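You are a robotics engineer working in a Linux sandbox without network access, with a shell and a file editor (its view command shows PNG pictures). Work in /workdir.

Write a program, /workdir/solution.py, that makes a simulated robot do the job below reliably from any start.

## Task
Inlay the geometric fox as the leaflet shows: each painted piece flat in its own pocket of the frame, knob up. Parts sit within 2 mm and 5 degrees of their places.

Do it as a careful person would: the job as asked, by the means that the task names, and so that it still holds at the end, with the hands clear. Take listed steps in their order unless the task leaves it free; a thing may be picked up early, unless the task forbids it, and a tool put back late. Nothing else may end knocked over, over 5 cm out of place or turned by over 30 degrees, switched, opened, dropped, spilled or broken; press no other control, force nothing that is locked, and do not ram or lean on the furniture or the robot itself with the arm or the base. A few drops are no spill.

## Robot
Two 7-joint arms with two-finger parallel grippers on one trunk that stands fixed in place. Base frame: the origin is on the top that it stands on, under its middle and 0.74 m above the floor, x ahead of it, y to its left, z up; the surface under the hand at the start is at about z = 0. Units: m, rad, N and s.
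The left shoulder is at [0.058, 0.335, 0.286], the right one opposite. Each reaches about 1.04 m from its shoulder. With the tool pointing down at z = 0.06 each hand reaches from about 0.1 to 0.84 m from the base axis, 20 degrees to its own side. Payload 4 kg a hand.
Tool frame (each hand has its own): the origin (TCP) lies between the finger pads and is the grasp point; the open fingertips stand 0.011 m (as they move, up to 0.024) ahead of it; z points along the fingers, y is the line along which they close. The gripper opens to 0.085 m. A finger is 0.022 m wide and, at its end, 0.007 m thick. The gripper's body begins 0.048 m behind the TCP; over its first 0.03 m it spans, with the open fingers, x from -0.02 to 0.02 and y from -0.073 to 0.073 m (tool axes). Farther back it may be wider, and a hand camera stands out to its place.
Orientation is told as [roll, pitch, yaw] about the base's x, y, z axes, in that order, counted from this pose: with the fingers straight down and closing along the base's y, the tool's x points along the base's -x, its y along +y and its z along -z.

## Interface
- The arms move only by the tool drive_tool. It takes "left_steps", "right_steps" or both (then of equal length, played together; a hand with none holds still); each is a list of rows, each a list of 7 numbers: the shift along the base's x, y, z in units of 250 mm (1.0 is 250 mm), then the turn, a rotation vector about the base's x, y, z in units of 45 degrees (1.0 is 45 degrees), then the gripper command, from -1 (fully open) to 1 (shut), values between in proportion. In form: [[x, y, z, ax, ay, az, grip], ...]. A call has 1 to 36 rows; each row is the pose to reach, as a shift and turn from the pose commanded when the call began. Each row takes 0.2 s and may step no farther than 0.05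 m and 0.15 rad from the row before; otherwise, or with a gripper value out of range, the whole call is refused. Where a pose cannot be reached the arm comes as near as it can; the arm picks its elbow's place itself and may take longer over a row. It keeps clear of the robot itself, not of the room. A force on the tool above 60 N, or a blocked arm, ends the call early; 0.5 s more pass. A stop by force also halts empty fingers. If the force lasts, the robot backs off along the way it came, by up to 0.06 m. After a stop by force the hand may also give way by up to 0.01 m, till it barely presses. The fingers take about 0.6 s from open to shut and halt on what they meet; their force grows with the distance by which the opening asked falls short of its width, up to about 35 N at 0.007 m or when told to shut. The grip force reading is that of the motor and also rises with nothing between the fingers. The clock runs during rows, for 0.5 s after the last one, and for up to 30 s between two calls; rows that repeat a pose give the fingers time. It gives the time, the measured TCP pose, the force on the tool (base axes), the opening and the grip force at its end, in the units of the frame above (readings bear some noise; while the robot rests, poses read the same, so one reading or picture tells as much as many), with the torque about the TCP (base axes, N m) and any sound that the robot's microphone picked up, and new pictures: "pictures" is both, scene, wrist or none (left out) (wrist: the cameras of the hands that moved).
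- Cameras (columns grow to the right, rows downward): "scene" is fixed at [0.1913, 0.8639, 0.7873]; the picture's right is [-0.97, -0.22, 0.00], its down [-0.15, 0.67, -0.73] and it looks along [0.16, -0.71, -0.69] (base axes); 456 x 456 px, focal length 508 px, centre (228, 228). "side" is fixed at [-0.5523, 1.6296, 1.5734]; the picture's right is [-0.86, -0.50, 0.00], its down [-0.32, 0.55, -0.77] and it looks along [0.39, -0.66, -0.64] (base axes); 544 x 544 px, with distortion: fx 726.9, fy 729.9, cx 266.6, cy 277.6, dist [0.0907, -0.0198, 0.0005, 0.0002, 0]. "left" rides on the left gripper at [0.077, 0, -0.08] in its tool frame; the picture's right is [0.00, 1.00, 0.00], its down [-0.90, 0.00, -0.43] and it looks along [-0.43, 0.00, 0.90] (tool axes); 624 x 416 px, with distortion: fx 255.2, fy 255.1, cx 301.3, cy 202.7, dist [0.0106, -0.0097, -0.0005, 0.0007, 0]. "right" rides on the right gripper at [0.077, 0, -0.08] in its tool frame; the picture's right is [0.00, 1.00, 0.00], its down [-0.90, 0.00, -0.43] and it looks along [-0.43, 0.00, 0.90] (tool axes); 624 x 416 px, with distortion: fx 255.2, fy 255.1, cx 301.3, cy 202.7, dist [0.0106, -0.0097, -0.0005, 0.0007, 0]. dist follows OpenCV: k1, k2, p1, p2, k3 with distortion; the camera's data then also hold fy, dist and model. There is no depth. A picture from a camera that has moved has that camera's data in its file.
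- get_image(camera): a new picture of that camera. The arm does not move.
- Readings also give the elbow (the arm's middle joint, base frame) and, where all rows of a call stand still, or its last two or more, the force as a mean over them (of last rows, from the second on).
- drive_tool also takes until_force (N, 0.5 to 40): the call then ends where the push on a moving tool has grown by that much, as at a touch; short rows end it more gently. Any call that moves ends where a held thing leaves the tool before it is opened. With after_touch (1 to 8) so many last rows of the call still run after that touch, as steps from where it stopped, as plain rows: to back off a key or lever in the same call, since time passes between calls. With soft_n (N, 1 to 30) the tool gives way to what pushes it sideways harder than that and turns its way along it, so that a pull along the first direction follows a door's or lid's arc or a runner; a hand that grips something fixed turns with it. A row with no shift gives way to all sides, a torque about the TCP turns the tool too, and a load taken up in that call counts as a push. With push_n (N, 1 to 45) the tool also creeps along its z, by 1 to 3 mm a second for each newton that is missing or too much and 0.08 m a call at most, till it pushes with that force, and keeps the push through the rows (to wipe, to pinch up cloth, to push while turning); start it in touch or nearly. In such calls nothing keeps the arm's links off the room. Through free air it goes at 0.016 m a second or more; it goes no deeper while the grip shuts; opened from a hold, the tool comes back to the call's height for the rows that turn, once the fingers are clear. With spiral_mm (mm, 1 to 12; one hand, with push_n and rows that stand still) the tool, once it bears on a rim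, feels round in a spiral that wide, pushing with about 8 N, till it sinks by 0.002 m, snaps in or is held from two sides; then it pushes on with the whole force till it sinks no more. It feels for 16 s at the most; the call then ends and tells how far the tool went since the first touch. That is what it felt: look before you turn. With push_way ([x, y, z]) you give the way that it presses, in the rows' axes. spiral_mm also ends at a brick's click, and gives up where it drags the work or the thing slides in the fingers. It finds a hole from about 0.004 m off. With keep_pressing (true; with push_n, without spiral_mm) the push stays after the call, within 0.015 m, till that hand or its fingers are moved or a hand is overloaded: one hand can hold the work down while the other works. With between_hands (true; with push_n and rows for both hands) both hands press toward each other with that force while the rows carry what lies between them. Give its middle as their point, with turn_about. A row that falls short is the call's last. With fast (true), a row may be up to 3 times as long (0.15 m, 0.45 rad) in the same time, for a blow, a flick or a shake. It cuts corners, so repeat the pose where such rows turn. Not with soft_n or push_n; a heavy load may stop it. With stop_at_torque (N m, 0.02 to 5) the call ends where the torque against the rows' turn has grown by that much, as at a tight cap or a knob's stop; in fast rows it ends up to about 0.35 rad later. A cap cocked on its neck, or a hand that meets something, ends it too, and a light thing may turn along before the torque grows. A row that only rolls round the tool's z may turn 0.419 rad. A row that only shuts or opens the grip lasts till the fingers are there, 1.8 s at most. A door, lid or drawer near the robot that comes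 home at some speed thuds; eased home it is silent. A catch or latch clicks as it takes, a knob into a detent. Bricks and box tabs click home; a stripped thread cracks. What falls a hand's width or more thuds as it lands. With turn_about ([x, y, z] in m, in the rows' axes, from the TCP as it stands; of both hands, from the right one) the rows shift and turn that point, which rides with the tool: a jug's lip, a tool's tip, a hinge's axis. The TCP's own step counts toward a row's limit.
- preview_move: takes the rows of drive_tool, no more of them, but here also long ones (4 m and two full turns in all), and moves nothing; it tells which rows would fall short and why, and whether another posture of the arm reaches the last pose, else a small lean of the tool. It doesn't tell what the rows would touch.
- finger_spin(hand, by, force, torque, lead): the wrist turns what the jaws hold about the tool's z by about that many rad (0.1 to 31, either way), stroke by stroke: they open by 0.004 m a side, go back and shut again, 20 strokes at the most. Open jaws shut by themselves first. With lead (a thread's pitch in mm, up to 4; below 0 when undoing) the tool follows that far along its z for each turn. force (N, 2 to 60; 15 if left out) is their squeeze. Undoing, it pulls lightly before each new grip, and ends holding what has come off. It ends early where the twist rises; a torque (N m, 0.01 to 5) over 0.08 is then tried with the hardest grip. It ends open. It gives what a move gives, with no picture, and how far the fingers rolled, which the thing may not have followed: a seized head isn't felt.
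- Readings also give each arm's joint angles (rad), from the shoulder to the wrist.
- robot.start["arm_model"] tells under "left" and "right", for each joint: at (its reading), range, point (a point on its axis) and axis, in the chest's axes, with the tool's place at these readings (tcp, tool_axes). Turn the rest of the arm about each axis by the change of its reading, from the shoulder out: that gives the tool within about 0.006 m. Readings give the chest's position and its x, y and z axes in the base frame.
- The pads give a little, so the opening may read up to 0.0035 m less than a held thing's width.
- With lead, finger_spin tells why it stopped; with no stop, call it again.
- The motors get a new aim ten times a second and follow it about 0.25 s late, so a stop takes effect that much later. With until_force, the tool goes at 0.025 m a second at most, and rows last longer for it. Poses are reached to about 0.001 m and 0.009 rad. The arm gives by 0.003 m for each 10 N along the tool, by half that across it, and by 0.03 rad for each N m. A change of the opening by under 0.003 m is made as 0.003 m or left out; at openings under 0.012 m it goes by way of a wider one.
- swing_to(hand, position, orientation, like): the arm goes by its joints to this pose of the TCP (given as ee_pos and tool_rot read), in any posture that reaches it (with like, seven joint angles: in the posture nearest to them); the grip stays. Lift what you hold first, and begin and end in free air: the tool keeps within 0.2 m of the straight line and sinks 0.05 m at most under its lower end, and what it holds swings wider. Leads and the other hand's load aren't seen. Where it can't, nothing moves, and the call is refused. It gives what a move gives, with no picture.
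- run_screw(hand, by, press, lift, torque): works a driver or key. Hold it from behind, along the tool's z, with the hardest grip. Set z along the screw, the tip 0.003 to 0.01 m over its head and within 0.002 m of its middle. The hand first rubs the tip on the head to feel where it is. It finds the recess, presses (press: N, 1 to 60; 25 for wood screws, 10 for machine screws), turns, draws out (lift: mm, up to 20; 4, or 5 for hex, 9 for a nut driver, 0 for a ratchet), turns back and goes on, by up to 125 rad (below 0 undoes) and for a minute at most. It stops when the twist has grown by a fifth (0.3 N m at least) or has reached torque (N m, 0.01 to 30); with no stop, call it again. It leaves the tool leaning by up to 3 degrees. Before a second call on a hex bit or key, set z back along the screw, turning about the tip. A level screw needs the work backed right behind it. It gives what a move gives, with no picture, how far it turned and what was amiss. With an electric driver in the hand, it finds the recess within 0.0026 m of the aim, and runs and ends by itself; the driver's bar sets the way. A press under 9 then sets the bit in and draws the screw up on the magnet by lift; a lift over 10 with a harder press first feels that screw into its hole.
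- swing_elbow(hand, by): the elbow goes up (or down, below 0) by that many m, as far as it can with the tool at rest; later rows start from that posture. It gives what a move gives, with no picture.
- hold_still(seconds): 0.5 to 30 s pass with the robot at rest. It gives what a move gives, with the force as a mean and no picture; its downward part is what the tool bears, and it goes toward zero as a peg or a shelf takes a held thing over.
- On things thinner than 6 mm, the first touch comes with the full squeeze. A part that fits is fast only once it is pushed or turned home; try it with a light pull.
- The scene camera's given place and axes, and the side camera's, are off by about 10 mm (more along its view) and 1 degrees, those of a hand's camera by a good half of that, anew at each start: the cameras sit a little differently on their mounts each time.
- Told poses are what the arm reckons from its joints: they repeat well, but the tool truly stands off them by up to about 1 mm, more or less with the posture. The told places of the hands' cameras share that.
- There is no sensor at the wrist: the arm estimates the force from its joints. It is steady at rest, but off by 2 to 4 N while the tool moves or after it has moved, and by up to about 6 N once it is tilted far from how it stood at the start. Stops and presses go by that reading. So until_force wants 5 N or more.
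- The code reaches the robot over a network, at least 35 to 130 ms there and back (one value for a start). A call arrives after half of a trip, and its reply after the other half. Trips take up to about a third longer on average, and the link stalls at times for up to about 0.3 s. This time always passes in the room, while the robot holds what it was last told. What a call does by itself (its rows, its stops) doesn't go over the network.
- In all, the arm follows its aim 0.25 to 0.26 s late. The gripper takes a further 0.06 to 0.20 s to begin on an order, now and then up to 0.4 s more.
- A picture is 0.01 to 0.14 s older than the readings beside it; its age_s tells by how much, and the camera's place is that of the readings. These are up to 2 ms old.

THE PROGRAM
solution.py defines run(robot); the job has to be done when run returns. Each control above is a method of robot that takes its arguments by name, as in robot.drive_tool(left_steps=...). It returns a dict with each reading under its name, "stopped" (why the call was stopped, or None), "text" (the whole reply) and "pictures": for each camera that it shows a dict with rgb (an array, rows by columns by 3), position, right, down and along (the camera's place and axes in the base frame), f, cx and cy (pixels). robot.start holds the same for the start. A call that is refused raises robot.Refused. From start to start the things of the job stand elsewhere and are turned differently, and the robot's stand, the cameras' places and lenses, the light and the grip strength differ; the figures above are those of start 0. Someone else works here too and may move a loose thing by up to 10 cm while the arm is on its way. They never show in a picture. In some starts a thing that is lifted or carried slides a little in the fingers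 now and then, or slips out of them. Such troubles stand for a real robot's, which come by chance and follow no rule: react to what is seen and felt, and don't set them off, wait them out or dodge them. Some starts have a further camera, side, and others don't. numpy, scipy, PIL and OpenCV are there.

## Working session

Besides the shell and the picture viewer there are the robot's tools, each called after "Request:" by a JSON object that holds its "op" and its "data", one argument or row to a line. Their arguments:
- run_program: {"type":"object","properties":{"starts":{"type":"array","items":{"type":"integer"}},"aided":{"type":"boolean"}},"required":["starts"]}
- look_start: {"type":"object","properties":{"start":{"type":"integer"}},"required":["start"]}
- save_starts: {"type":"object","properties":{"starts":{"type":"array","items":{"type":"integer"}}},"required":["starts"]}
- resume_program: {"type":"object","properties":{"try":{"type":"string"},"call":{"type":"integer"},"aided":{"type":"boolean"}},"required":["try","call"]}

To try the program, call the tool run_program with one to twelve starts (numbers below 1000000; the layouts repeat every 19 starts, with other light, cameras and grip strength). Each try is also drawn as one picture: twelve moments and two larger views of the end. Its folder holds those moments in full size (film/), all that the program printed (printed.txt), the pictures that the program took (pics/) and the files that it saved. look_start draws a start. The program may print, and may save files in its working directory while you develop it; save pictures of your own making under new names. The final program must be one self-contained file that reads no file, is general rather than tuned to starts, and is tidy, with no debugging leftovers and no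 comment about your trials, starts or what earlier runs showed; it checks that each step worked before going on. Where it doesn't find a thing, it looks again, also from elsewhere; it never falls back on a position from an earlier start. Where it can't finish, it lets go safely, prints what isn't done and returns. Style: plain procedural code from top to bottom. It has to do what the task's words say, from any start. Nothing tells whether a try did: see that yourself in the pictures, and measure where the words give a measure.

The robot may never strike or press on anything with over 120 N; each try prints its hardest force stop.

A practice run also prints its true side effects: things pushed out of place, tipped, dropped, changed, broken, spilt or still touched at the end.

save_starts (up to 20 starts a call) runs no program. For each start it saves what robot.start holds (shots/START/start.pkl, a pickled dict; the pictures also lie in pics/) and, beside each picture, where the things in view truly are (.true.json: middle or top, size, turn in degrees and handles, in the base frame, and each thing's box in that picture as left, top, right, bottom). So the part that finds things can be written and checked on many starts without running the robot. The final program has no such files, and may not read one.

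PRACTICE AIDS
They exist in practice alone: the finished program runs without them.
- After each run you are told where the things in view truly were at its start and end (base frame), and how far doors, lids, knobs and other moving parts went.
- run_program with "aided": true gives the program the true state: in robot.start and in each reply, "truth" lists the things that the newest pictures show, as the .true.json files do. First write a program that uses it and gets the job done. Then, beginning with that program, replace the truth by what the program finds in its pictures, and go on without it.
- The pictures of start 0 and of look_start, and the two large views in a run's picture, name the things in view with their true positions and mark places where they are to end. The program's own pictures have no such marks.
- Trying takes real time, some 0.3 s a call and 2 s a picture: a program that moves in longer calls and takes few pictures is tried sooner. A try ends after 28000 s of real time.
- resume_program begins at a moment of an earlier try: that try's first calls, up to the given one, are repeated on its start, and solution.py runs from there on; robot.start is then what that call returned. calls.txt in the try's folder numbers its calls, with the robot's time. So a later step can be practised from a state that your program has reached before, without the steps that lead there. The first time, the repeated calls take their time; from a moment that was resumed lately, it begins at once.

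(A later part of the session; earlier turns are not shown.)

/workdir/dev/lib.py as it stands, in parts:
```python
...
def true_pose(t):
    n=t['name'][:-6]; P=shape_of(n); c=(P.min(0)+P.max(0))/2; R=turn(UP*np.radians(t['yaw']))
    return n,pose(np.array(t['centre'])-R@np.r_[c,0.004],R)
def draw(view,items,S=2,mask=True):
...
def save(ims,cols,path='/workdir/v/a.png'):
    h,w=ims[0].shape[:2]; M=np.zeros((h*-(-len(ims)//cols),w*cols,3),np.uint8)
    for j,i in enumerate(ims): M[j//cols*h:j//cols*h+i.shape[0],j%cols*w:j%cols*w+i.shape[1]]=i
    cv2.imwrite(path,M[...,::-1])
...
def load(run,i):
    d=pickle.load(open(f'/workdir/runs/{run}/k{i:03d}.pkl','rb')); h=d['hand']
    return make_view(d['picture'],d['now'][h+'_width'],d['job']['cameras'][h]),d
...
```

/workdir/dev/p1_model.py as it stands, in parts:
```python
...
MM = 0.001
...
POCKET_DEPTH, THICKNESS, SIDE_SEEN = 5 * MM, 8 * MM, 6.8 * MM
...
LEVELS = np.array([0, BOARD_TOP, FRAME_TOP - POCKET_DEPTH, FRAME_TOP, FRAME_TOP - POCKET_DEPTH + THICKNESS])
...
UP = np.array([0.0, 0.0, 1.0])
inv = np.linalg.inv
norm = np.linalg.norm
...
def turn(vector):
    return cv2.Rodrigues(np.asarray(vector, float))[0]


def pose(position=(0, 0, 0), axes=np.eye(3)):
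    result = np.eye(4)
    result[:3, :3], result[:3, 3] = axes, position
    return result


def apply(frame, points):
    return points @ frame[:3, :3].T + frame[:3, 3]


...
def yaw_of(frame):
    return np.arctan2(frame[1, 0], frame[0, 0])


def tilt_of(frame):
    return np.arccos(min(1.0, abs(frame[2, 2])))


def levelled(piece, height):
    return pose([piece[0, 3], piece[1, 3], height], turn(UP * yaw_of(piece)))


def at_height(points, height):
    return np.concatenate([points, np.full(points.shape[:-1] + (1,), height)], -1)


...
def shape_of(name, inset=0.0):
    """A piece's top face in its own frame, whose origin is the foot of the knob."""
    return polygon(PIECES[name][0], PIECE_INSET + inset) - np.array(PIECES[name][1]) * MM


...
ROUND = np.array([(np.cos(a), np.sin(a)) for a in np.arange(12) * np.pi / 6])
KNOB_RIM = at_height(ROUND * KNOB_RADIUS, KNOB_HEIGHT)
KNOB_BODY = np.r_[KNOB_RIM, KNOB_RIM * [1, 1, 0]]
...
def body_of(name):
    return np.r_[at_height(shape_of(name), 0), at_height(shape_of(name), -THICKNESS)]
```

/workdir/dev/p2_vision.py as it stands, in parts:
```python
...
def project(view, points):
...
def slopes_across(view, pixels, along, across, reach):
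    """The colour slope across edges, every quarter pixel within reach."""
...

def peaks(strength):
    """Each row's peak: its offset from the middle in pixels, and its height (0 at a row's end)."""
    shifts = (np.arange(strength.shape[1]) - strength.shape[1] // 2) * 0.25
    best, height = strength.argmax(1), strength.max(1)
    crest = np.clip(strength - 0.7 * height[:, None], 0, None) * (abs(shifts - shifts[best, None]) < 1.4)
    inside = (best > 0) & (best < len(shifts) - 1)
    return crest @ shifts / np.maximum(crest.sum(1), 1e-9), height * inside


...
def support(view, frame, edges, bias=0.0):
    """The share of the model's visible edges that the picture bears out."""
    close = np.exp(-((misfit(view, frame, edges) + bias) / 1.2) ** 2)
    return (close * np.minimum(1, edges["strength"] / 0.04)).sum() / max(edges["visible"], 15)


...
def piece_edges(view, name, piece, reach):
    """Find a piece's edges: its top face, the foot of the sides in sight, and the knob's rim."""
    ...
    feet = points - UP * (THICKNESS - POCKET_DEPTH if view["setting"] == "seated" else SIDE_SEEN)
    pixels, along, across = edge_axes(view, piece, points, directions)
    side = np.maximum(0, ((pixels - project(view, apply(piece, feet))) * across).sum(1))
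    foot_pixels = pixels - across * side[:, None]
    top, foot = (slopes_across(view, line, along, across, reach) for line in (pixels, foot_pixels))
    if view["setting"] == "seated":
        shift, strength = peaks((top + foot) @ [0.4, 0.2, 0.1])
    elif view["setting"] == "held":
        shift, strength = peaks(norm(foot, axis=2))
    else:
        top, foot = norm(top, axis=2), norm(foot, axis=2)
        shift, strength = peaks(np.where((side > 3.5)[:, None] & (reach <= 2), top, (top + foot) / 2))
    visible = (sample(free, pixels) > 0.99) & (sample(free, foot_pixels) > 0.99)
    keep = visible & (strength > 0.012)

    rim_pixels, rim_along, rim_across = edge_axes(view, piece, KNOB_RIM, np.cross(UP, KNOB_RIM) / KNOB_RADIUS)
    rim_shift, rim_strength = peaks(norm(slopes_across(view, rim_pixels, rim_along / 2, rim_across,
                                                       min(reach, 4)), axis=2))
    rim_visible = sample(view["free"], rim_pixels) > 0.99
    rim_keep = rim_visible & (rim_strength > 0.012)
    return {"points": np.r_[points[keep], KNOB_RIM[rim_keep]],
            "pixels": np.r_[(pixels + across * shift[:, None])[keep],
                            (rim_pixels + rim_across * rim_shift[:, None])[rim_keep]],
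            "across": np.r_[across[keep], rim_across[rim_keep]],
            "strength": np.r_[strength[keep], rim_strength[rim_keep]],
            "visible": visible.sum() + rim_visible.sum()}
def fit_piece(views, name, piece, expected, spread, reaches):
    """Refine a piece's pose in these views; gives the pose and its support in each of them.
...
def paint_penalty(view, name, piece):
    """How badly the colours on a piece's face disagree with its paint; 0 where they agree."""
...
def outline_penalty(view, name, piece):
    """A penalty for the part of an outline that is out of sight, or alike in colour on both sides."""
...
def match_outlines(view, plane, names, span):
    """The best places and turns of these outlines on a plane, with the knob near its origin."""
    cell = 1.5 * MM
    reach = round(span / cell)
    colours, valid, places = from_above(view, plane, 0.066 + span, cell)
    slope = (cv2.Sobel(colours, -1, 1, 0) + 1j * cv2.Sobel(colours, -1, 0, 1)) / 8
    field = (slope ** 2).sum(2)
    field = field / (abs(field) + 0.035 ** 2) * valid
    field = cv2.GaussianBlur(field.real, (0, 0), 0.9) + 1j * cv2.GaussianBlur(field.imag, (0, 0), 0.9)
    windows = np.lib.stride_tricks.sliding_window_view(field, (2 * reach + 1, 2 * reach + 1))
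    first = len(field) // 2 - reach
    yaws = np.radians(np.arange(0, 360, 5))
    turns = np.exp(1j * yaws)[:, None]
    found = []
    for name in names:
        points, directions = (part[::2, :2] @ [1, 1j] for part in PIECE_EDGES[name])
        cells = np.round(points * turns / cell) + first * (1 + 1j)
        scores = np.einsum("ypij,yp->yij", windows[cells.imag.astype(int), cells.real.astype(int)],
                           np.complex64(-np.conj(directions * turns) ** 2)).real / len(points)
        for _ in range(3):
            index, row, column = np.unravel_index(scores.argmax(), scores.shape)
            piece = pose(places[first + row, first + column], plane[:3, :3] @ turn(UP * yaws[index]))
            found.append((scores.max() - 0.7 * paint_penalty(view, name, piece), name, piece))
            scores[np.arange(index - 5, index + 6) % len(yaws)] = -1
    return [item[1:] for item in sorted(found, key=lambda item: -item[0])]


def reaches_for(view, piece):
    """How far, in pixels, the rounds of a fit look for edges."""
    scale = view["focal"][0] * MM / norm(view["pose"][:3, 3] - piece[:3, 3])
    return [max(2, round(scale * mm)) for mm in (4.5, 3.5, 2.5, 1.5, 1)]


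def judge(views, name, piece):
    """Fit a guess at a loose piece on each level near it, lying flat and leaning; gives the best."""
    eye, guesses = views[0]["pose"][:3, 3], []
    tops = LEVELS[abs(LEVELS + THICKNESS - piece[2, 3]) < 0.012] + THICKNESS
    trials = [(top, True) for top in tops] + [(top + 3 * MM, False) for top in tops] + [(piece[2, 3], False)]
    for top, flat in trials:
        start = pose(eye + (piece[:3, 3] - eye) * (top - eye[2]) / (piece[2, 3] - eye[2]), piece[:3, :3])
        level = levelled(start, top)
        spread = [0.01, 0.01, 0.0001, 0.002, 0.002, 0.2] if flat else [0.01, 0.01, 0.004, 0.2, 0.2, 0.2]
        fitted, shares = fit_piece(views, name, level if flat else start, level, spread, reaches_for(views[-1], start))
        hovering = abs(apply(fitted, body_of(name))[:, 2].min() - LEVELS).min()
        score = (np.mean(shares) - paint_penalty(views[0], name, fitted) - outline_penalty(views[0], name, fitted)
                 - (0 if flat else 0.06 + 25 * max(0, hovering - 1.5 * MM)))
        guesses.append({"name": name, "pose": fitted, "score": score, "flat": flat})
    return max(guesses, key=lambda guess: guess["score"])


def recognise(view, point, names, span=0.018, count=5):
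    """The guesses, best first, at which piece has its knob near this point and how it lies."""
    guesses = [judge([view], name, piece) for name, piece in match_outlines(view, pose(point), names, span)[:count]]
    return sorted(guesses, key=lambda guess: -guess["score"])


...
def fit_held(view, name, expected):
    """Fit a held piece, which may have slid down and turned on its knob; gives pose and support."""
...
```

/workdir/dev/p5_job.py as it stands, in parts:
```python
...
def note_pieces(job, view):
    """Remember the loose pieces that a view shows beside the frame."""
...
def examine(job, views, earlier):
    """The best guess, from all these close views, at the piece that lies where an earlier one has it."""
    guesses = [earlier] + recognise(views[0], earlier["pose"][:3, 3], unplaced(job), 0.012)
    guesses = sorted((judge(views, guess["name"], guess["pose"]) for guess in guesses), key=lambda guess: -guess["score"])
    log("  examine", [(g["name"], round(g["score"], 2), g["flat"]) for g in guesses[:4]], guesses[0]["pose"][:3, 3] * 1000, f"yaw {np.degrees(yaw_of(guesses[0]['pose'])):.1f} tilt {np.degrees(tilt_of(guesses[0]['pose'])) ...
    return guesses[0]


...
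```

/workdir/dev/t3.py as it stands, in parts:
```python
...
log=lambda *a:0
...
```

```bash
cd /workdir; cp -r dev dev_v010; python3 - <<'E'
p='dev/p2_vision.py'; s=open(p).read()
a=s.index('def judge(views'); b=s.index('def recognise(')
s=s[:a]+'''def rate(views, name, start, flat):
    """Fit a guess at a loose piece, lying flat or leaning, and score it."""
    spread = [0.01, 0.01, 0.0001, 0.002, 0.002, 0.2] if flat else [0.01, 0.01, 0.004, 0.2, 0.2, 0.2]
    piece, shares = fit_piece(views, name, start, levelled(start, start[2, 3]), spread,
                              reaches_for(views[-1], start))
    hovering = abs(apply(piece, body_of(name))[:, 2].min() - LEVELS).min()
    score = (np.mean(shares) - paint_penalty(views[0], name, piece) - outline_penalty(views[0], name, piece)
             - (0 if flat else 0.06 + 25 * max(0, hovering - 1.5 * MM)))
    return {"name": name, "pose": piece, "score": score, "flat": flat}


def best_of(guesses):
    return max(guesses, key=lambda guess: guess["score"])


def judge(views, name, piece, tilts=()):
    """Try a guess as it is, and on each level near it lying flat and with these tilts; gives the best."""
    eye, guesses = views[0]["pose"][:3, 3], [rate(views, name, piece, False)]
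    for level in LEVELS[abs(LEVELS + THICKNESS - piece[2, 3] + 3 * MM) < 0.013]:
        for tilt in [np.zeros(3), *tilts]:
            axes = turn(tilt) @ turn(UP * yaw_of(piece))
            height = level - (body_of(name) @ axes.T)[:, 2].min()
            place = eye + (piece[:3, 3] - eye) * (height - eye[2]) / (piece[2, 3] - eye[2])
            guesses.append(rate(views, name, pose(place, axes), not tilt.any()))
    return best_of(guesses)


'''+s[b:]
open(p,'w').write(s)
p='dev/p1_model.py'; s=open(p).read()
s=s.replace('''KNOB_RIM = at_height''','''TILTS = at_height(np.r_[0.25 * ROUND[::2], 0.5 * ROUND], 0)
KNOB_RIM = at_height''',1)
open(p,'w').write(s)
E
cat > /tmp/a.py <<'E'
import sys,time; sys.path.insert(0,'/workdir/dev')
from lib import *
run='010_start14'
v1,d=load(run,22); v2,_=load(run,23)
g=[g for g in d['job']['loose'] if g['name']=='left ear']; print([(x['score'],x['pose'][:3,3]) for x in g])
g=best_of(g); ims=[]
for views in ([v1],[v1,v2]):
  for T in ((),TILTS):
    t=time.time(); r=judge(views,'left ear',g['pose'],T)
    print(r['score'],r['flat'],r['pose'][:3,3],np.degrees(tilt_of(r['pose'])),np.degrees(yaw_of(r['pose'])),time.time()-t)
E
python3 /tmp/a.py
```

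```text
[(np.float64(0.41338064050903633), array([ 0.199, -0.118,  0.008])), (np.float64(0.7605742909765911), array([ 0.271, -0.358,  0.013])), (np.float64(0.42949436498516946), array([ 0.301, -0.227,  0.016]))]
0.7433920868907432 True [ 0.271 -0.359  0.016] 0.00493083958767451 -47.16538036195733 0.032076120376586914
0.7433920868907432 True [ 0.271 -0.359  0.016] 0.00493083958767451 -47.16538036195733 0.39804697036743164
0.6536201522101112 True [ 0.271 -0.359  0.016] 0.0021113765308644903 -46.70479352007848 0.05756092071533203
0.6536201522101112 True [ 0.271 -0.359  0.016] 0.0021113765308644903 -46.70479352007848 0.7868866920471191
```

```bash
cd /workdir; cat > /tmp/a.py <<'E'
import sys,time; sys.path.insert(0,'/workdir/dev')
from lib import *
import lib
run='010_start14'
v1,d=load(run,22); v2,_=load(run,23)
g=[g for g in d['job']['loose'] if g['name']=='left ear']
g=best_of(g); ims=[]
allg=[]
old=lib.rate
def r2(*a):
    r=old(*a); allg.append(r); return r
lib.rate=r2
views=[v1,v2]
judge(views,'left ear',g['pose'],TILTS)
allg.sort(key=lambda r:-r['score'])
for r in allg[:14]:
    p=r['pose']; sh=[support(v,p,piece_edges(v,'left ear',p,2)) for v in views]
    print(round(r['score'],2),r['flat'],p[:3,3]*1000,p[:3,2],round(np.degrees(tilt_of(p))),np.round(sh,2),round(paint_penalty(v1,'left ear',p),2),round(outline_penalty(v1,'left ear',p),2),apply(p,body_of('left ear'))[:,2].min()*1000)
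b=max(allg[:14],key=lambda r:tilt_of(r['pose']))
for r in (allg[0],b):
  for v in views:
    im=draw(v,[('left ear',r['pose'],'')],6,False); c=np.int32(project(v,r['pose'][:3,3])*6); ims.append(im[c[1]-200:c[1]+400,c[0]-300:c[0]+300])
save(ims,2)
E
python3 /tmp/a.py
```

```text
0.65 True [ 270.879 -359.32    16.002] [-0. -0.  1.] 0 [0.6  0.58] 0.02 0.0 8.001821305207306
0.64 False [ 270.711 -359.798   16.911] [-0.054 -0.183  0.982] 11 [0.67 0.71] 0.03 0.0 6.148210679445636
0.64 False [ 270.723 -359.769   16.616] [-0.055 -0.184  0.981] 11 [0.67 0.69] 0.02 0.0 5.8208607093518765
0.64 False [ 270.698 -359.813   17.282] [-0.054 -0.187  0.981] 11 [0.67 0.7 ] 0.03 0.0 6.496433096756894
0.63 False [ 270.769 -359.615   16.184] [-0.043 -0.127  0.991] 8 [0.57 0.7 ] 0.02 0.0 6.091927009660847
0.63 False [ 270.733 -359.735   16.48 ] [-0.054 -0.174  0.983] 10 [0.65 0.68] 0.02 0.0 5.768479841624376
0.62 False [ 270.745 -359.7     15.996] [-0.055 -0.176  0.983] 11 [0.64 0.66] 0.02 0.0 5.258086191706371
0.61 False [ 270.698 -359.805   17.764] [-0.049 -0.164  0.985] 10 [0.65 0.7 ] 0.04 0.0 7.256329913104086
0.61 False [ 270.743 -359.703   16.035] [-0.055 -0.175  0.983] 11 [0.64 0.66] 0.02 0.0 5.304300665632927
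0.61 False [ 270.719 -359.779   18.013] [-0.038 -0.128  0.991] 8 [0.59 0.74] 0.04 0.0 8.031220483436119
0.61 False [ 270.687 -359.839   17.821] [-0.05  -0.17   0.984] 10 [0.66 0.7 ] 0.04 0.0 7.2333858607011186
0.6 False [ 270.663 -359.918   18.446] [-0.051 -0.184  0.982] 11 [0.67 0.72] 0.05 0.0 7.749387051637881
0.6 False [ 270.854 -359.329   16.841] [0.001 0.005 1.   ] 0 [0.62 0.59] 0.02 0.0 8.674511070541481
0.59 False [ 270.688 -359.847   18.53 ] [-0.045 -0.151  0.987] 9 [0.64 0.72] 0.05 0.0 8.221184863596193
```

View /workdir/v/a.png

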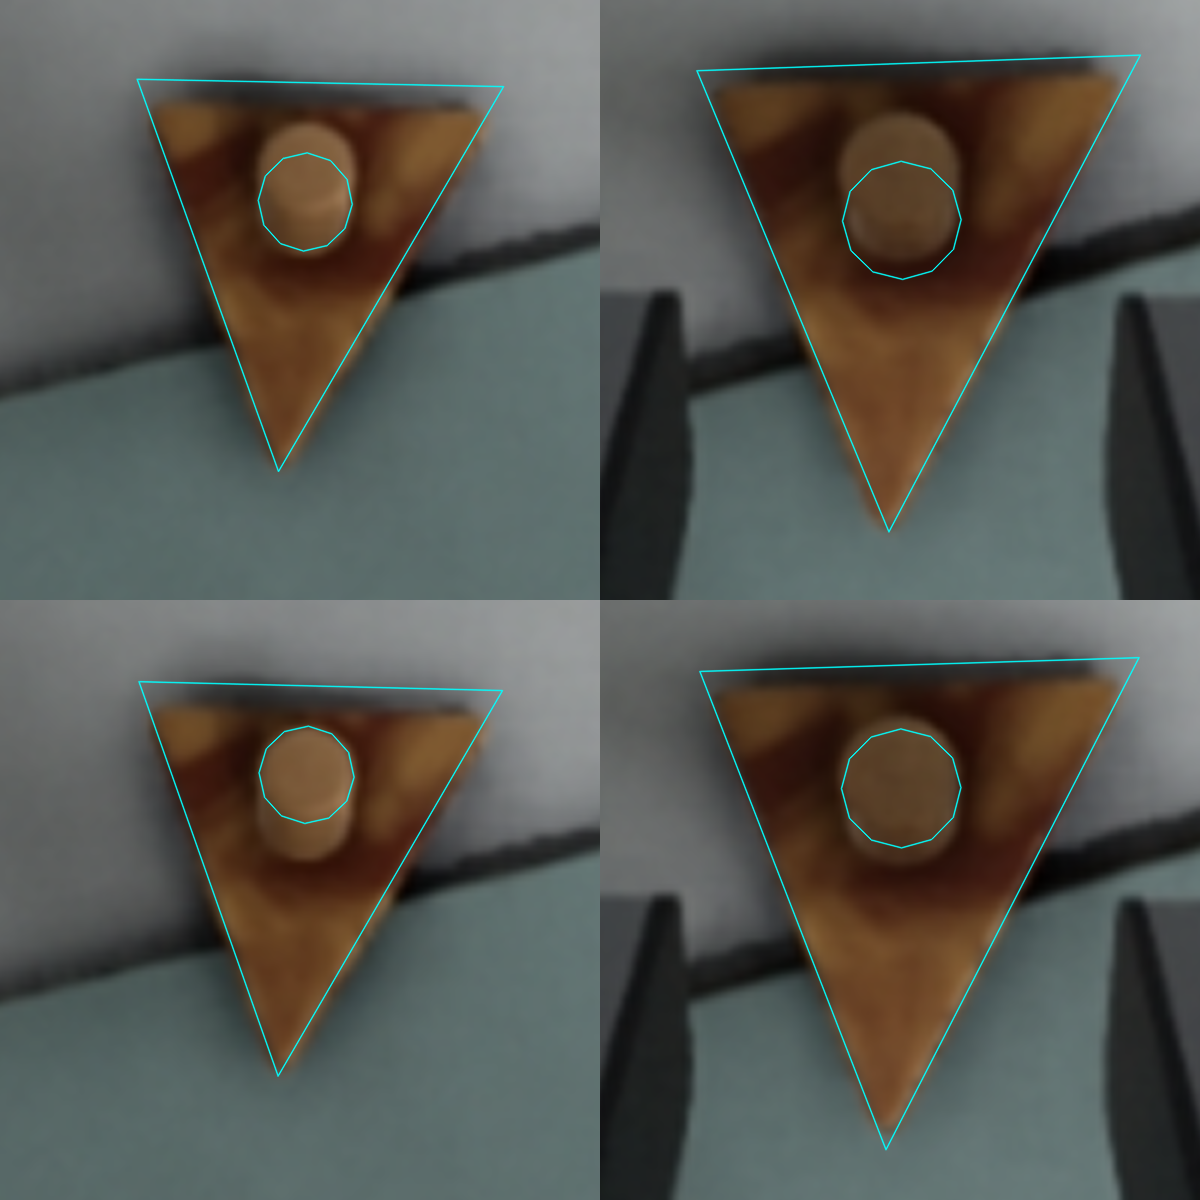

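```bash
cd /workdir; cat dev/t3.py; python3 - <<'E'
p='dev/p2_vision.py'; s=open(p).read()
s=s.replace('''        top, foot = norm(top, axis=2), norm(foot, axis=2)''','''        top, foot = contrast(top), contrast(foot)''')
s=s.replace('''peaks(norm(slopes_across(view, rim_pixels, rim_along / 2, rim_across,
                                                       min(reach, 4)), axis=2))''','''peaks(contrast(slopes_across(view, rim_pixels, rim_along / 2, rim_across, min(reach, 4))))''')
s=s.replace('''def peaks(strength):''','''def contrast(slopes):
    """The strength of colour slopes, with changes of hue counting more than shadows."""
    grey = slopes.mean(-1, keepdims=True)
    return norm(GREY[0] * grey + GREY[1] * (slopes - grey), axis=-1)


GREY = [1, 1]


def peaks(strength):''')
open(p,'w').write(s)
E
cat > dev/t4.py <<'E'
# offline: pairs of pre-grasp views vs truth for several contrast metrics
import sys,re,time; sys.path.insert(0,'/workdir/dev')
from lib import *
import lib
cases=[]
for run in sys.argv[1:]:
    L=open(f'/workdir/runs/{run}/log.txt').read()
    for m in re.finditer(r'\[pic (\d+) \w+ t=\d+\]\n  examine \[\(\'([\w ]+)\'.*\n  \[pic (\d+) \w+ t=\d+\]\n  examine',L):
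        i,n,j=int(m[1]),m[2],int(m[3])
        v1,d1=load(run,i); v2,d=load(run,j)
        t=[t for t in d['truth'] if t['name']==n+' piece']; g=[g for g in d['job']['loose'] if g['name']==n]
        if t and g: cases.append((run,i,n,[v1,v2],t[0],best_of(g)['pose']))
print(len(cases))
for G in ([1,1],[.7,1.5],[.6,2],[.5,2.5],[.35,2.5]):
    lib.GREY[:]=G; S=[]; odd=[]
    for run,i,n,views,t,p in cases:
        r=judge(views,n,p)
        if r['score']<0.82: r=judge(views,n,p,TILTS)
        P=shape_of(n); c=apply(r['pose'],np.r_[(P.min(0)+P.max(0))/2,0.004])
        e=(c-t['centre'])*1000; ey=(np.degrees(yaw_of(r['pose']))-t['yaw']+180)%360-180; et=np.degrees(tilt_of(r['pose']))-t['tilt']
        S.append((r['score'],norm(e[:2]),abs(e[2]),abs(ey),abs(et)))
        if abs(et)>3 or abs(ey)>2 or t['tilt']>3 or r['score']<0.7: odd.append(f"{run[4:]}/{i} {n} s{r['score']:.2f} tilt {t['tilt']}->{et+t['tilt']:.0f} yaw {ey:.1f} z {t['centre'][2]} {e[2]:.1f}")
    S=np.array(S); print(G,'score',np.percentile(S[:,0],[2,10,50]),'err',S[:,1:].mean(0)); print('   '+'\n   '.join(odd))
E
python3 dev/t4.py 010_start14 010_start9 010_start12 010_start15 010_start8 010_start0 009_start13 009_start10
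```

```text
exec(open('/workdir/dev/lib.py').read())
import re,sys,time
log=lambda *a:0
for run in sys.argv[1:]:
    L=open(f'runs/{run}/log.txt').read()
    for m in re.finditer(r'== (\D+) \d.*\n(?: plan.*\n|swing.*\n|preview.*\n)+  \[pic (\d+).*\n(?:  (?:examine|settle).*\n)+  \[pic (\d+)',L):
        n,i=m[1],int(m[2]); v0,d=load(run,i); v1,d1=load(run,i+1); J=d['job']
        g=max([g for g in J['loose'] if g['name']==n],key=lambda g:g['score']); t0=time.time()
        t=[t for t in d['truth'] if t['name']==n+' piece']
        g1=examine(J,[v0],g); g2=examine(J,[v0,v1],g1)
        if not t: print(run,i,n,'no truth'); continue
        t=t[0]; P=true_pose(t)[1]
        print(run,i,n,'true tilt',t['tilt'],*[f"| {g['name'] if g['name']!=n else ''} {g['score']:.2f} tilt {np.degrees(tilt_of(g['pose'])):.0f} {(gap(P,g['pose'])[[0,1,2,5]]*[1e3,1e3,1e3,57]).round(1)}" for g in (g1,g2)],round(time.time()-t0,1))
104
[1, 1] score [0.372 0.772 0.878] err [1.345 0.517 0.55  1.79 ]
   start14/22 left ear s0.65 tilt 20->0 yaw -1.7 z 0.016 4.0
   start9/22 left ear s0.82 tilt 15->15 yaw -0.0 z 0.017 -0.5
   start9/58 right cheek s0.88 tilt 15->15 yaw -0.3 z 0.019 -0.2
   start9/76 chest s0.79 tilt 18->18 yaw -0.3 z 0.017 0.1
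   start9/79 chest s0.85 tilt 17->16 yaw 0.2 z 0.017 0.1
   start9/92 right leg s0.88 tilt 12->11 yaw 0.3 z 0.019 -1.3
   start9/104 tail s0.85 tilt 5->6 yaw 0.6 z 0.016 -0.2
   start12/79 chest s0.85 tilt 14->14 yaw -0.6 z 0.017 -1.3
   start12/85 left leg s0.91 tilt 8->7 yaw -0.1 z 0.019 0.1
   start15/67 left shoulder s0.85 tilt 14->12 yaw 0.4 z 0.018 -0.1
   start8/92 right leg s0.91 tilt 8->8 yaw 0.1 z 0.017 0.3
   start0/40 left eye s0.78 tilt 17->16 yaw -0.3 z 0.044 1.1
   start0/48 left eye s0.84 tilt 16->16 yaw -0.2 z 0.042 0.8
   start0/50 left eye s0.86 tilt 16->15 yaw -0.2 z 0.042 -0.3
   start0/78 left cheek s0.81 tilt 15->14 yaw -0.1 z 0.042 0.4
   start0/87 left cheek s0.72 tilt 21->17 yaw -1.2 z 0.043 0.3
   start0/96 left cheek s0.73 tilt 20->13 yaw -1.4 z 0.042 2.2
   start0/103 right cheek s0.75 tilt 15->17 yaw -0.4 z 0.019 2.2
   start0/123 left shoulder s0.28 tilt 47->0 yaw -7.2 z 0.048 -6.0
   start0/127 left shoulder s0.36 tilt 47->0 yaw -7.2 z 0.048 -14.0
   start0/131 left shoulder s0.31 tilt 47->33 yaw -7.5 z 0.048 0.1
   start0/146 right shoulder s0.64 tilt 27->0 yaw -2.3 z 0.042 -3.0
   start0/150 right shoulder s0.54 tilt 27->25 yaw -0.3 z 0.041 -0.6
   start0/160 right shoulder s0.66 tilt 29->27 yaw 0.1 z 0.043 0.3
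   start0/179 chest s0.85 tilt 14->14 yaw 0.4 z 0.042 -0.6
   start0/186 chest s0.87 tilt 13->13 yaw -0.1 z 0.041 0.7
   start0/193 chest s0.88 tilt 13->12 yaw -0.3 z 0.041 0.0
   start13/51 left cheek s0.84 tilt 11->11 yaw -0.0 z 0.018 0.5
   start10/33 right ear s0.83 tilt 13->13 yaw 0.3 z 0.015 -1.8
[0.7, 1.5] score [0.412 0.791 0.886] err [1.391 0.46  0.426 1.488]
   start14/22 left ear s0.80 tilt 20->20 yaw -0.5 z 0.016 -0.9
   start9/22 left ear s0.89 tilt 15->15 yaw -0.0 z 0.017 -0.7
   start9/58 right cheek s0.89 tilt 15->15 yaw -0.3 z 0.019 -0.1
   start9/76 chest s0.80 tilt 18->17 yaw -0.1 z 0.017 0.4
   start9/79 chest s0.85 tilt 17->16 yaw 0.2 z 0.017 0.2
   start9/92 right leg s0.89 tilt 12->11 yaw 0.3 z 0.019 -1.2
   start9/104 tail s0.86 tilt 5->6 yaw 0.6 z 0.016 -0.2
   start12/79 chest s0.86 tilt 14->14 yaw -0.6 z 0.017 -1.4
   start12/85 left leg s0.90 tilt 8->7 yaw -0.1 z 0.019 0.1
   start15/67 left shoulder s0.86 tilt 14->13 yaw 0.3 z 0.018 0.1
   start8/92 right leg s0.92 tilt 8->8 yaw 0.1 z 0.017 0.4
   start0/40 left eye s0.79 tilt 17->16 yaw -0.4 z 0.044 1.1
   start0/48 left eye s0.86 tilt 16->16 yaw -0.1 z 0.042 0.9
   start0/50 left eye s0.87 tilt 16->15 yaw -0.1 z 0.042 -0.3
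   start0/78 left cheek s0.82 tilt 15->14 yaw -0.2 z 0.042 0.4
   start0/87 left cheek s0.70 tilt 21->18 yaw -1.2 z 0.043 1.1
   start0/96 left cheek s0.73 tilt 20->13 yaw -1.4 z 0.042 2.3
   start0/103 right cheek s0.75 tilt 15->17 yaw -0.5 z 0.019 2.3
   start0/123 left shoulder s0.25 tilt 47->11 yaw 0.2 z 0.048 2.9
   start0/127 left shoulder s0.32 tilt 47->0 yaw -7.3 z 0.048 -14.0
   start0/131 left shoulder s0.41 tilt 47->35 yaw 3.4 z 0.048 5.2
   start0/146 right shoulder s0.63 tilt 27->0 yaw -2.3 z 0.042 -0.0
   start0/150 right shoulder s0.49 tilt 27->23 yaw 0.0 z 0.041 -2.5
   start0/160 right shoulder s0.66 tilt 29->27 yaw 0.1 z 0.043 0.3
   start0/179 chest s0.85 tilt 14->14 yaw 0.3 z 0.042 -0.6
   start0/186 chest s0.87 tilt 13->13 yaw -0.1 z 0.041 0.7
   start0/193 chest s0.88 tilt 13->12 yaw -0.3 z 0.041 0.0
   start13/51 left cheek s0.84 tilt 11->11 yaw -0.3 z 0.018 0.3
   start10/33 right ear s0.88 tilt 13->13 yaw 0.5 z 0.015 -1.7
[0.6, 2] score [0.347 0.793 0.888] err [1.36  0.564 0.463 1.624]
   start14/22 left ear s0.79 tilt 20->20 yaw -0.6 z 0.016 -0.6
   start9/22 left ear s0.89 tilt 15->15 yaw -0.1 z 0.017 -0.8
   start9/58 right cheek s0.89 tilt 15->15 yaw -0.4 z 0.019 -0.1
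   start9/76 chest s0.81 tilt 18->17 yaw 0.0 z 0.017 0.6
   start9/79 chest s0.85 tilt 17->16 yaw 0.2 z 0.017 0.4
   start9/92 right leg s0.90 tilt 12->11 yaw 0.4 z 0.019 -1.1
   start9/104 tail s0.86 tilt 5->6 yaw 0.7 z 0.016 -0.3
   start12/79 chest s0.86 tilt 14->14 yaw -0.5 z 0.017 -1.5
   start12/85 left leg s0.90 tilt 8->7 yaw -0.1 z 0.019 0.2
   start15/67 left shoulder s0.86 tilt 14->13 yaw 0.2 z 0.018 0.1
   start8/92 right leg s0.92 tilt 8->8 yaw 0.1 z 0.017 0.4
   start0/40 left eye s0.80 tilt 17->16 yaw -0.4 z 0.044 1.2
   start0/48 left eye s0.85 tilt 16->16 yaw -0.0 z 0.042 0.5
   start0/50 left eye s0.86 tilt 16->15 yaw -0.1 z 0.042 -0.3
   start0/78 left cheek s0.83 tilt 15->14 yaw -0.2 z 0.042 0.4
   start0/87 left cheek s0.78 tilt 21->21 yaw -0.2 z 0.043 0.7
   start0/96 left cheek s0.72 tilt 20->13 yaw -1.3 z 0.042 1.8
   start0/103 right cheek s0.75 tilt 15->17 yaw -0.5 z 0.019 2.4
   start0/123 left shoulder s0.33 tilt 47->37 yaw -1.0 z 0.048 5.3
   start0/127 left shoulder s0.31 tilt 47->0 yaw -7.1 z 0.048 -14.0
   start0/131 left shoulder s0.28 tilt 47->0 yaw -7.5 z 0.048 -14.0
   start0/146 right shoulder s0.61 tilt 27->0 yaw -2.4 z 0.042 -0.0
   start0/150 right shoulder s0.59 tilt 27->15 yaw 0.6 z 0.041 -2.6
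   start0/160 right shoulder s0.66 tilt 29->26 yaw 0.4 z 0.043 0.3
   start0/179 chest s0.86 tilt 14->14 yaw 0.2 z 0.042 -0.5
   start0/186 chest s0.88 tilt 13->13 yaw -0.1 z 0.041 0.7
   start0/193 chest s0.88 tilt 13->12 yaw -0.3 z 0.041 0.2
   start13/51 left cheek s0.84 tilt 11->11 yaw -0.2 z 0.018 0.2
   start10/33 right ear s0.90 tilt 13->13 yaw 0.5 z 0.015 -1.6
[0.5, 2.5] score [0.533 0.782 0.882] err [1.367 0.481 0.511 1.263]
   start14/22 left ear s0.79 tilt 20->20 yaw -0.6 z 0.016 -1.1
   start9/22 left ear s0.88 tilt 15->14 yaw -0.1 z 0.017 -0.8
   start9/58 right cheek s0.89 tilt 15->15 yaw -0.4 z 0.019 -0.0
   start9/76 chest s0.81 tilt 18->17 yaw 0.2 z 0.017 0.6
   start9/79 chest s0.85 tilt 17->16 yaw 0.2 z 0.017 0.6
   start9/92 right leg s0.89 tilt 12->11 yaw 0.4 z 0.019 -1.0
   start9/104 tail s0.86 tilt 5->6 yaw 0.7 z 0.016 -0.3
   start12/79 chest s0.88 tilt 14->14 yaw -0.5 z 0.017 -1.5
   start12/85 left leg s0.89 tilt 8->7 yaw -0.1 z 0.019 0.2
   start15/67 left shoulder s0.84 tilt 14->13 yaw 0.2 z 0.018 0.2
   start8/92 right leg s0.89 tilt 8->8 yaw 0.1 z 0.017 0.4
   start0/40 left eye s0.81 tilt 17->16 yaw -0.5 z 0.044 1.1
   start0/48 left eye s0.82 tilt 16->16 yaw -0.0 z 0.042 0.6
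   start0/50 left eye s0.85 tilt 16->15 yaw -0.1 z 0.042 -0.3
   start0/78 left cheek s0.82 tilt 15->14 yaw -0.2 z 0.042 0.4
   start0/87 left cheek s0.66 tilt 21->11 yaw -2.0 z 0.043 1.3
   start0/96 left cheek s0.71 tilt 20->13 yaw -1.4 z 0.042 2.3
   start0/103 right cheek s0.77 tilt 15->16 yaw -0.3 z 0.019 1.9
   start0/123 left shoulder s0.53 tilt 47->45 yaw -0.3 z 0.048 1.2
   start0/127 left shoulder s0.30 tilt 47->29 yaw -11.2 z 0.048 -2.6
   start0/131 left shoulder s0.27 tilt 47->0 yaw -7.7 z 0.048 -14.0
   start0/146 right shoulder s0.63 tilt 27->0 yaw -2.1 z 0.042 -8.0
   start0/150 right shoulder s0.77 tilt 27->25 yaw -0.1 z 0.041 -0.8
   start0/160 right shoulder s0.63 tilt 29->26 yaw 0.4 z 0.043 0.4
   start0/179 chest s0.86 tilt 14->14 yaw 0.1 z 0.042 -0.5
   start0/186 chest s0.88 tilt 13->13 yaw -0.1 z 0.041 0.9
   start0/193 chest s0.88 tilt 13->12 yaw -0.3 z 0.041 0.6
   start13/51 left cheek s0.83 tilt 11->11 yaw -0.2 z 0.018 0.3
   start10/33 right ear s0.89 tilt 13->13 yaw 0.6 z 0.015 -1.6
[0.35, 2.5] score [0.566 0.773 0.876] err [1.414 0.384 0.345 0.64 ]
   start14/22 left ear s0.78 tilt 20->20 yaw -0.7 z 0.016 -0.8
   start9/22 left ear s0.87 tilt 15->14 yaw -0.1 z 0.017 -0.8
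   start9/58 right cheek s0.89 tilt 15->15 yaw -0.3 z 0.019 0.1
   start9/76 chest s0.78 tilt 18->17 yaw 0.2 z 0.017 0.7
   start9/79 chest s0.82 tilt 17->16 yaw 0.2 z 0.017 0.7
   start9/92 right leg s0.89 tilt 12->11 yaw 0.4 z 0.019 -1.0
   start9/104 tail s0.85 tilt 5->6 yaw 0.7 z 0.016 -0.3
   start12/79 chest s0.89 tilt 14->14 yaw -0.5 z 0.017 -1.6
   start12/85 left leg s0.89 tilt 8->7 yaw -0.1 z 0.019 0.3
   start15/67 left shoulder s0.83 tilt 14->13 yaw 0.0 z 0.018 0.4
   start8/92 right leg s0.88 tilt 8->8 yaw 0.1 z 0.017 0.3
   start0/40 left eye s0.82 tilt 17->17 yaw -0.6 z 0.044 1.0
   start0/48 left eye s0.81 tilt 16->15 yaw -0.1 z 0.042 0.2
   start0/50 left eye s0.84 tilt 16->15 yaw -0.1 z 0.042 -0.3
   start0/78 left cheek s0.83 tilt 15->14 yaw -0.2 z 0.042 0.2
   start0/87 left cheek s0.62 tilt 21->16 yaw -1.5 z 0.043 6.3
   start0/96 left cheek s0.70 tilt 20->12 yaw -1.7 z 0.042 3.8
   start0/103 right cheek s0.77 tilt 15->16 yaw -0.3 z 0.019 2.0
   start0/123 left shoulder s0.54 tilt 47->44 yaw -0.1 z 0.048 1.2
   start0/127 left shoulder s0.56 tilt 47->45 yaw -0.6 z 0.048 0.8
   start0/131 left shoulder s0.56 tilt 47->45 yaw -1.3 z 0.048 -0.1
   start0/146 right shoulder s0.63 tilt 27->0 yaw -2.1 z 0.042 -8.0
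   start0/150 right shoulder s0.77 tilt 27->25 yaw -0.1 z 0.041 -0.8
   start0/160 right shoulder s0.64 tilt 29->27 yaw 0.4 z 0.043 0.4
   start0/179 chest s0.85 tilt 14->13 yaw 0.0 z 0.042 -0.6
   start0/186 chest s0.87 tilt 13->13 yaw -0.1 z 0.041 1.1
   start0/193 chest s0.88 tilt 13->12 yaw -0.3 z 0.041 0.7
   start13/51 left cheek s0.80 tilt 11->11 yaw -0.2 z 0.018 0.8
   start10/33 right ear s0.88 tilt 13->13 yaw 0.6 z 0.015 -1.6
```

```bash
cd /workdir; python3 - <<'E'
p='dev/p2_vision.py'; s=open(p).read()
a=s.index('def contrast('); b=s.index('def peaks(')
s=s[:a]+'''def vivid(colours):
    """Colours with hue weighted above brightness, so that shadows count for less."""
    grey = colours.mean(-1, keepdims=True)
    return 0.45 * grey + 2.3 * (colours - grey)


'''+s[b:]
s=s.replace('top, foot = contrast(top), contrast(foot)','top, foot = norm(vivid(top), axis=2), norm(vivid(foot), axis=2)')
s=s.replace('''    rim_shift, rim_strength = peaks(contrast(slopes_across(view, rim_pixels, rim_along / 2, rim_across, min(reach, 4))))
''','''    rim = slopes_across(view, rim_pixels, rim_along / 2, rim_across, min(reach, 4))
    rim_shift, rim_strength = peaks(norm(vivid(rim), axis=2))
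''')
s=s.replace("peaks(norm(foot, axis=2))","peaks(norm(HELD[0](foot), axis=2))")
s=s.replace("    slope = (cv2.Sobel(colours","    colours = MATCH[0](colours)\n    slope = (cv2.Sobel(colours")
s+="HELD=[lambda x:x]\nMATCH=[lambda x:x]\n"
open(p,'w').write(s)
E
cat > dev/t5.py <<'E'
# offline: held fits and survey detection for plain vs vivid
import sys,re,time; sys.path.insert(0,'/workdir/dev')
from lib import *
import lib
runs=sys.argv[2:]
if sys.argv[1]=='held':
  cases=[]
  for run in runs:
    L=open(f'/workdir/runs/{run}/log.txt').read()
    for blk in L.split('\n== ')[1:]:
        n=re.match(r'(\D+) \d',blk)[1]
        m=re.search(r'\[pic (\d+).*\n  examine.*\n  width.*\n  \[pic (\d+).*\n  grasped',blk)
        if not m: continue
        va,da=load(run,int(m[1])); vg,d=load(run,int(m[2])); g=[g for g in da['job']['loose'] if g['name']==n]
        if not g: continue
        g=judge([load(run,int(m[1])-1)[0],va],n,best_of(g)['pose'])
        for i in re.findall(r'\[pic (\d+).*\n  held',blk)[:2]:
            v,d=load(run,int(i)); t=[t for t in d['truth'] if t['name']==n+' piece']
            if t: cases.append((run,i,n,v,v['tool']@inv(vg['tool'])@g['pose'],t[0]))
  for f in (lambda x:x,lambda x:vivid(x)*.5+x*.5,vivid):
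    lib.HELD[0]=f; S=[]
    for run,i,n,v,e,t in cases:
        p,s=fit_held(v,n,e); P=shape_of(n); c=apply(p,np.r_[(P.min(0)+P.max(0))/2,0.004])
        ey=(np.degrees(yaw_of(p))-t['yaw']+180)%360-180; ez=(c[2]-t['centre'][2])*1000
        S.append((s,abs(ey),abs(ez)))
        if abs(ey)>1.3 or abs(ez)>2: print('   ',run,i,n,round(s,2),round(ey,1),round(ez,1))
    S=np.array(S); print(len(S),np.percentile(S[:,0],[2,10,50]),S[:,1:].mean(0))
else:
  for f in (lambda x:x,vivid):
    lib.MATCH[0]=f; lib.log=lambda *a:0
    for run in runs:
        L=open(f'/workdir/runs/{run}/log.txt').read(); head=L[L.rindex('mount'):L.index('survey')]
        ids=[int(i) for i in re.findall(r'\[pic (\d+)',head)]; T={}
        for k,i in enumerate(ids):
            v,d=load(run,i)
            if k==0: J=dict(d['job'],loose=[])
            T.update({t['name'][:-6]:t for t in d['truth'] if t['name'].endswith(' piece')})
            note_pieces(J,v)
        good=[g for g in J['loose'] if g['name'] in T and norm(true_pose(T[g['name']])[1][:2,3]-g['pose'][:2,3])<0.008]
        print(run,len(good),np.sort([g['score'] for g in good])[:4],'false',np.sort([g['score'] for g in J['loose'] if not any(g is h for h in good)])[::-1])
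E
R="010_start14 010_start9 010_start12 010_start15 010_start8 009_start13 009_start10"
(OMP_NUM_THREADS=1 python3 dev/t5.py held $R > /tmp/h.txt 2>&1 &) ; OMP_NUM_THREADS=1 python3 dev/t5.py survey $R 010_start0; sleep 20; cat /tmp/h.txt
```

```text
010_start14 14 [0.875 0.916 0.919 0.929] false [0.457 0.437 0.43  0.422 0.422]
010_start9 14 [0.818 0.88  0.913 0.917] false [0.586 0.553 0.498 0.487 0.478 0.478 0.477]
010_start12 14 [0.925 0.926 0.934 0.938] false [0.538 0.472 0.456 0.449 0.434]
010_start15 14 [0.808 0.92  0.932 0.964] false [0.513 0.482 0.442 0.41 ]
010_start8 14 [0.918 0.927 0.93  0.953] false [0.487 0.482 0.453]
009_start13 13 [0.876 0.915 0.961 0.965] false [0.961 0.567 0.558 0.526 0.508 0.508 0.476 0.47  0.462 0.457 0.447 0.445 0.442]
009_start10 14 [0.927 0.927 0.945 0.953] false [0.553 0.437 0.418]
010_start0 14 [0.921 0.924 0.944 0.946] false [0.452 0.447 0.441]
010_start14 14 [0.88  0.916 0.918 0.928] false [0.453 0.437 0.43  0.419]
010_start9 14 [0.817 0.88  0.913 0.916] false [0.629 0.564 0.556 0.509 0.498 0.476 0.401]
010_start12 14 [0.924 0.926 0.934 0.938] false [0.538 0.472 0.471 0.449 0.434]
010_start15 14 [0.808 0.921 0.932 0.964] false [0.513 0.46  0.442]
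010_start8 14 [0.913 0.927 0.931 0.953] false [0.487 0.482 0.451]
009_start13 13 [0.874 0.915 0.961 0.964] false [0.961 0.537 0.514 0.513 0.49  0.484 0.464 0.464 0.457 0.445 0.442 0.434]
009_start10 14 [0.927 0.927 0.945 0.953] false [0.553 0.437 0.41 ]
010_start0 14 [0.921 0.924 0.944 0.945] false [0.452 0.447 0.403]
    010_start14 26 left ear 0.6 -0.7 -6.1
    010_start9 82 chest 0.33 11.1 -7.9
    010_start9 83 chest 0.45 2.2 -14.3
    010_start12 82 chest 0.7 -1.2 2.2
140 [0.593 0.757 0.88 ] [0.422 0.742]
    010_start14 26 left ear 0.56 -1.1 -6.0
    010_start9 82 chest 0.31 11.1 -7.7
    010_start9 83 chest 0.42 4.9 -13.7
    010_start12 82 chest 0.69 -0.9 2.5
140 [0.548 0.805 0.894] [0.445 0.738]
    010_start14 26 left ear 0.58 -0.2 -7.5
    010_start9 82 chest 0.26 7.9 -5.9
    010_start9 83 chest 0.38 12.6 -8.2
    010_start12 82 chest 0.65 -0.8 2.6
140 [0.596 0.817 0.896] [0.463 0.703]
```

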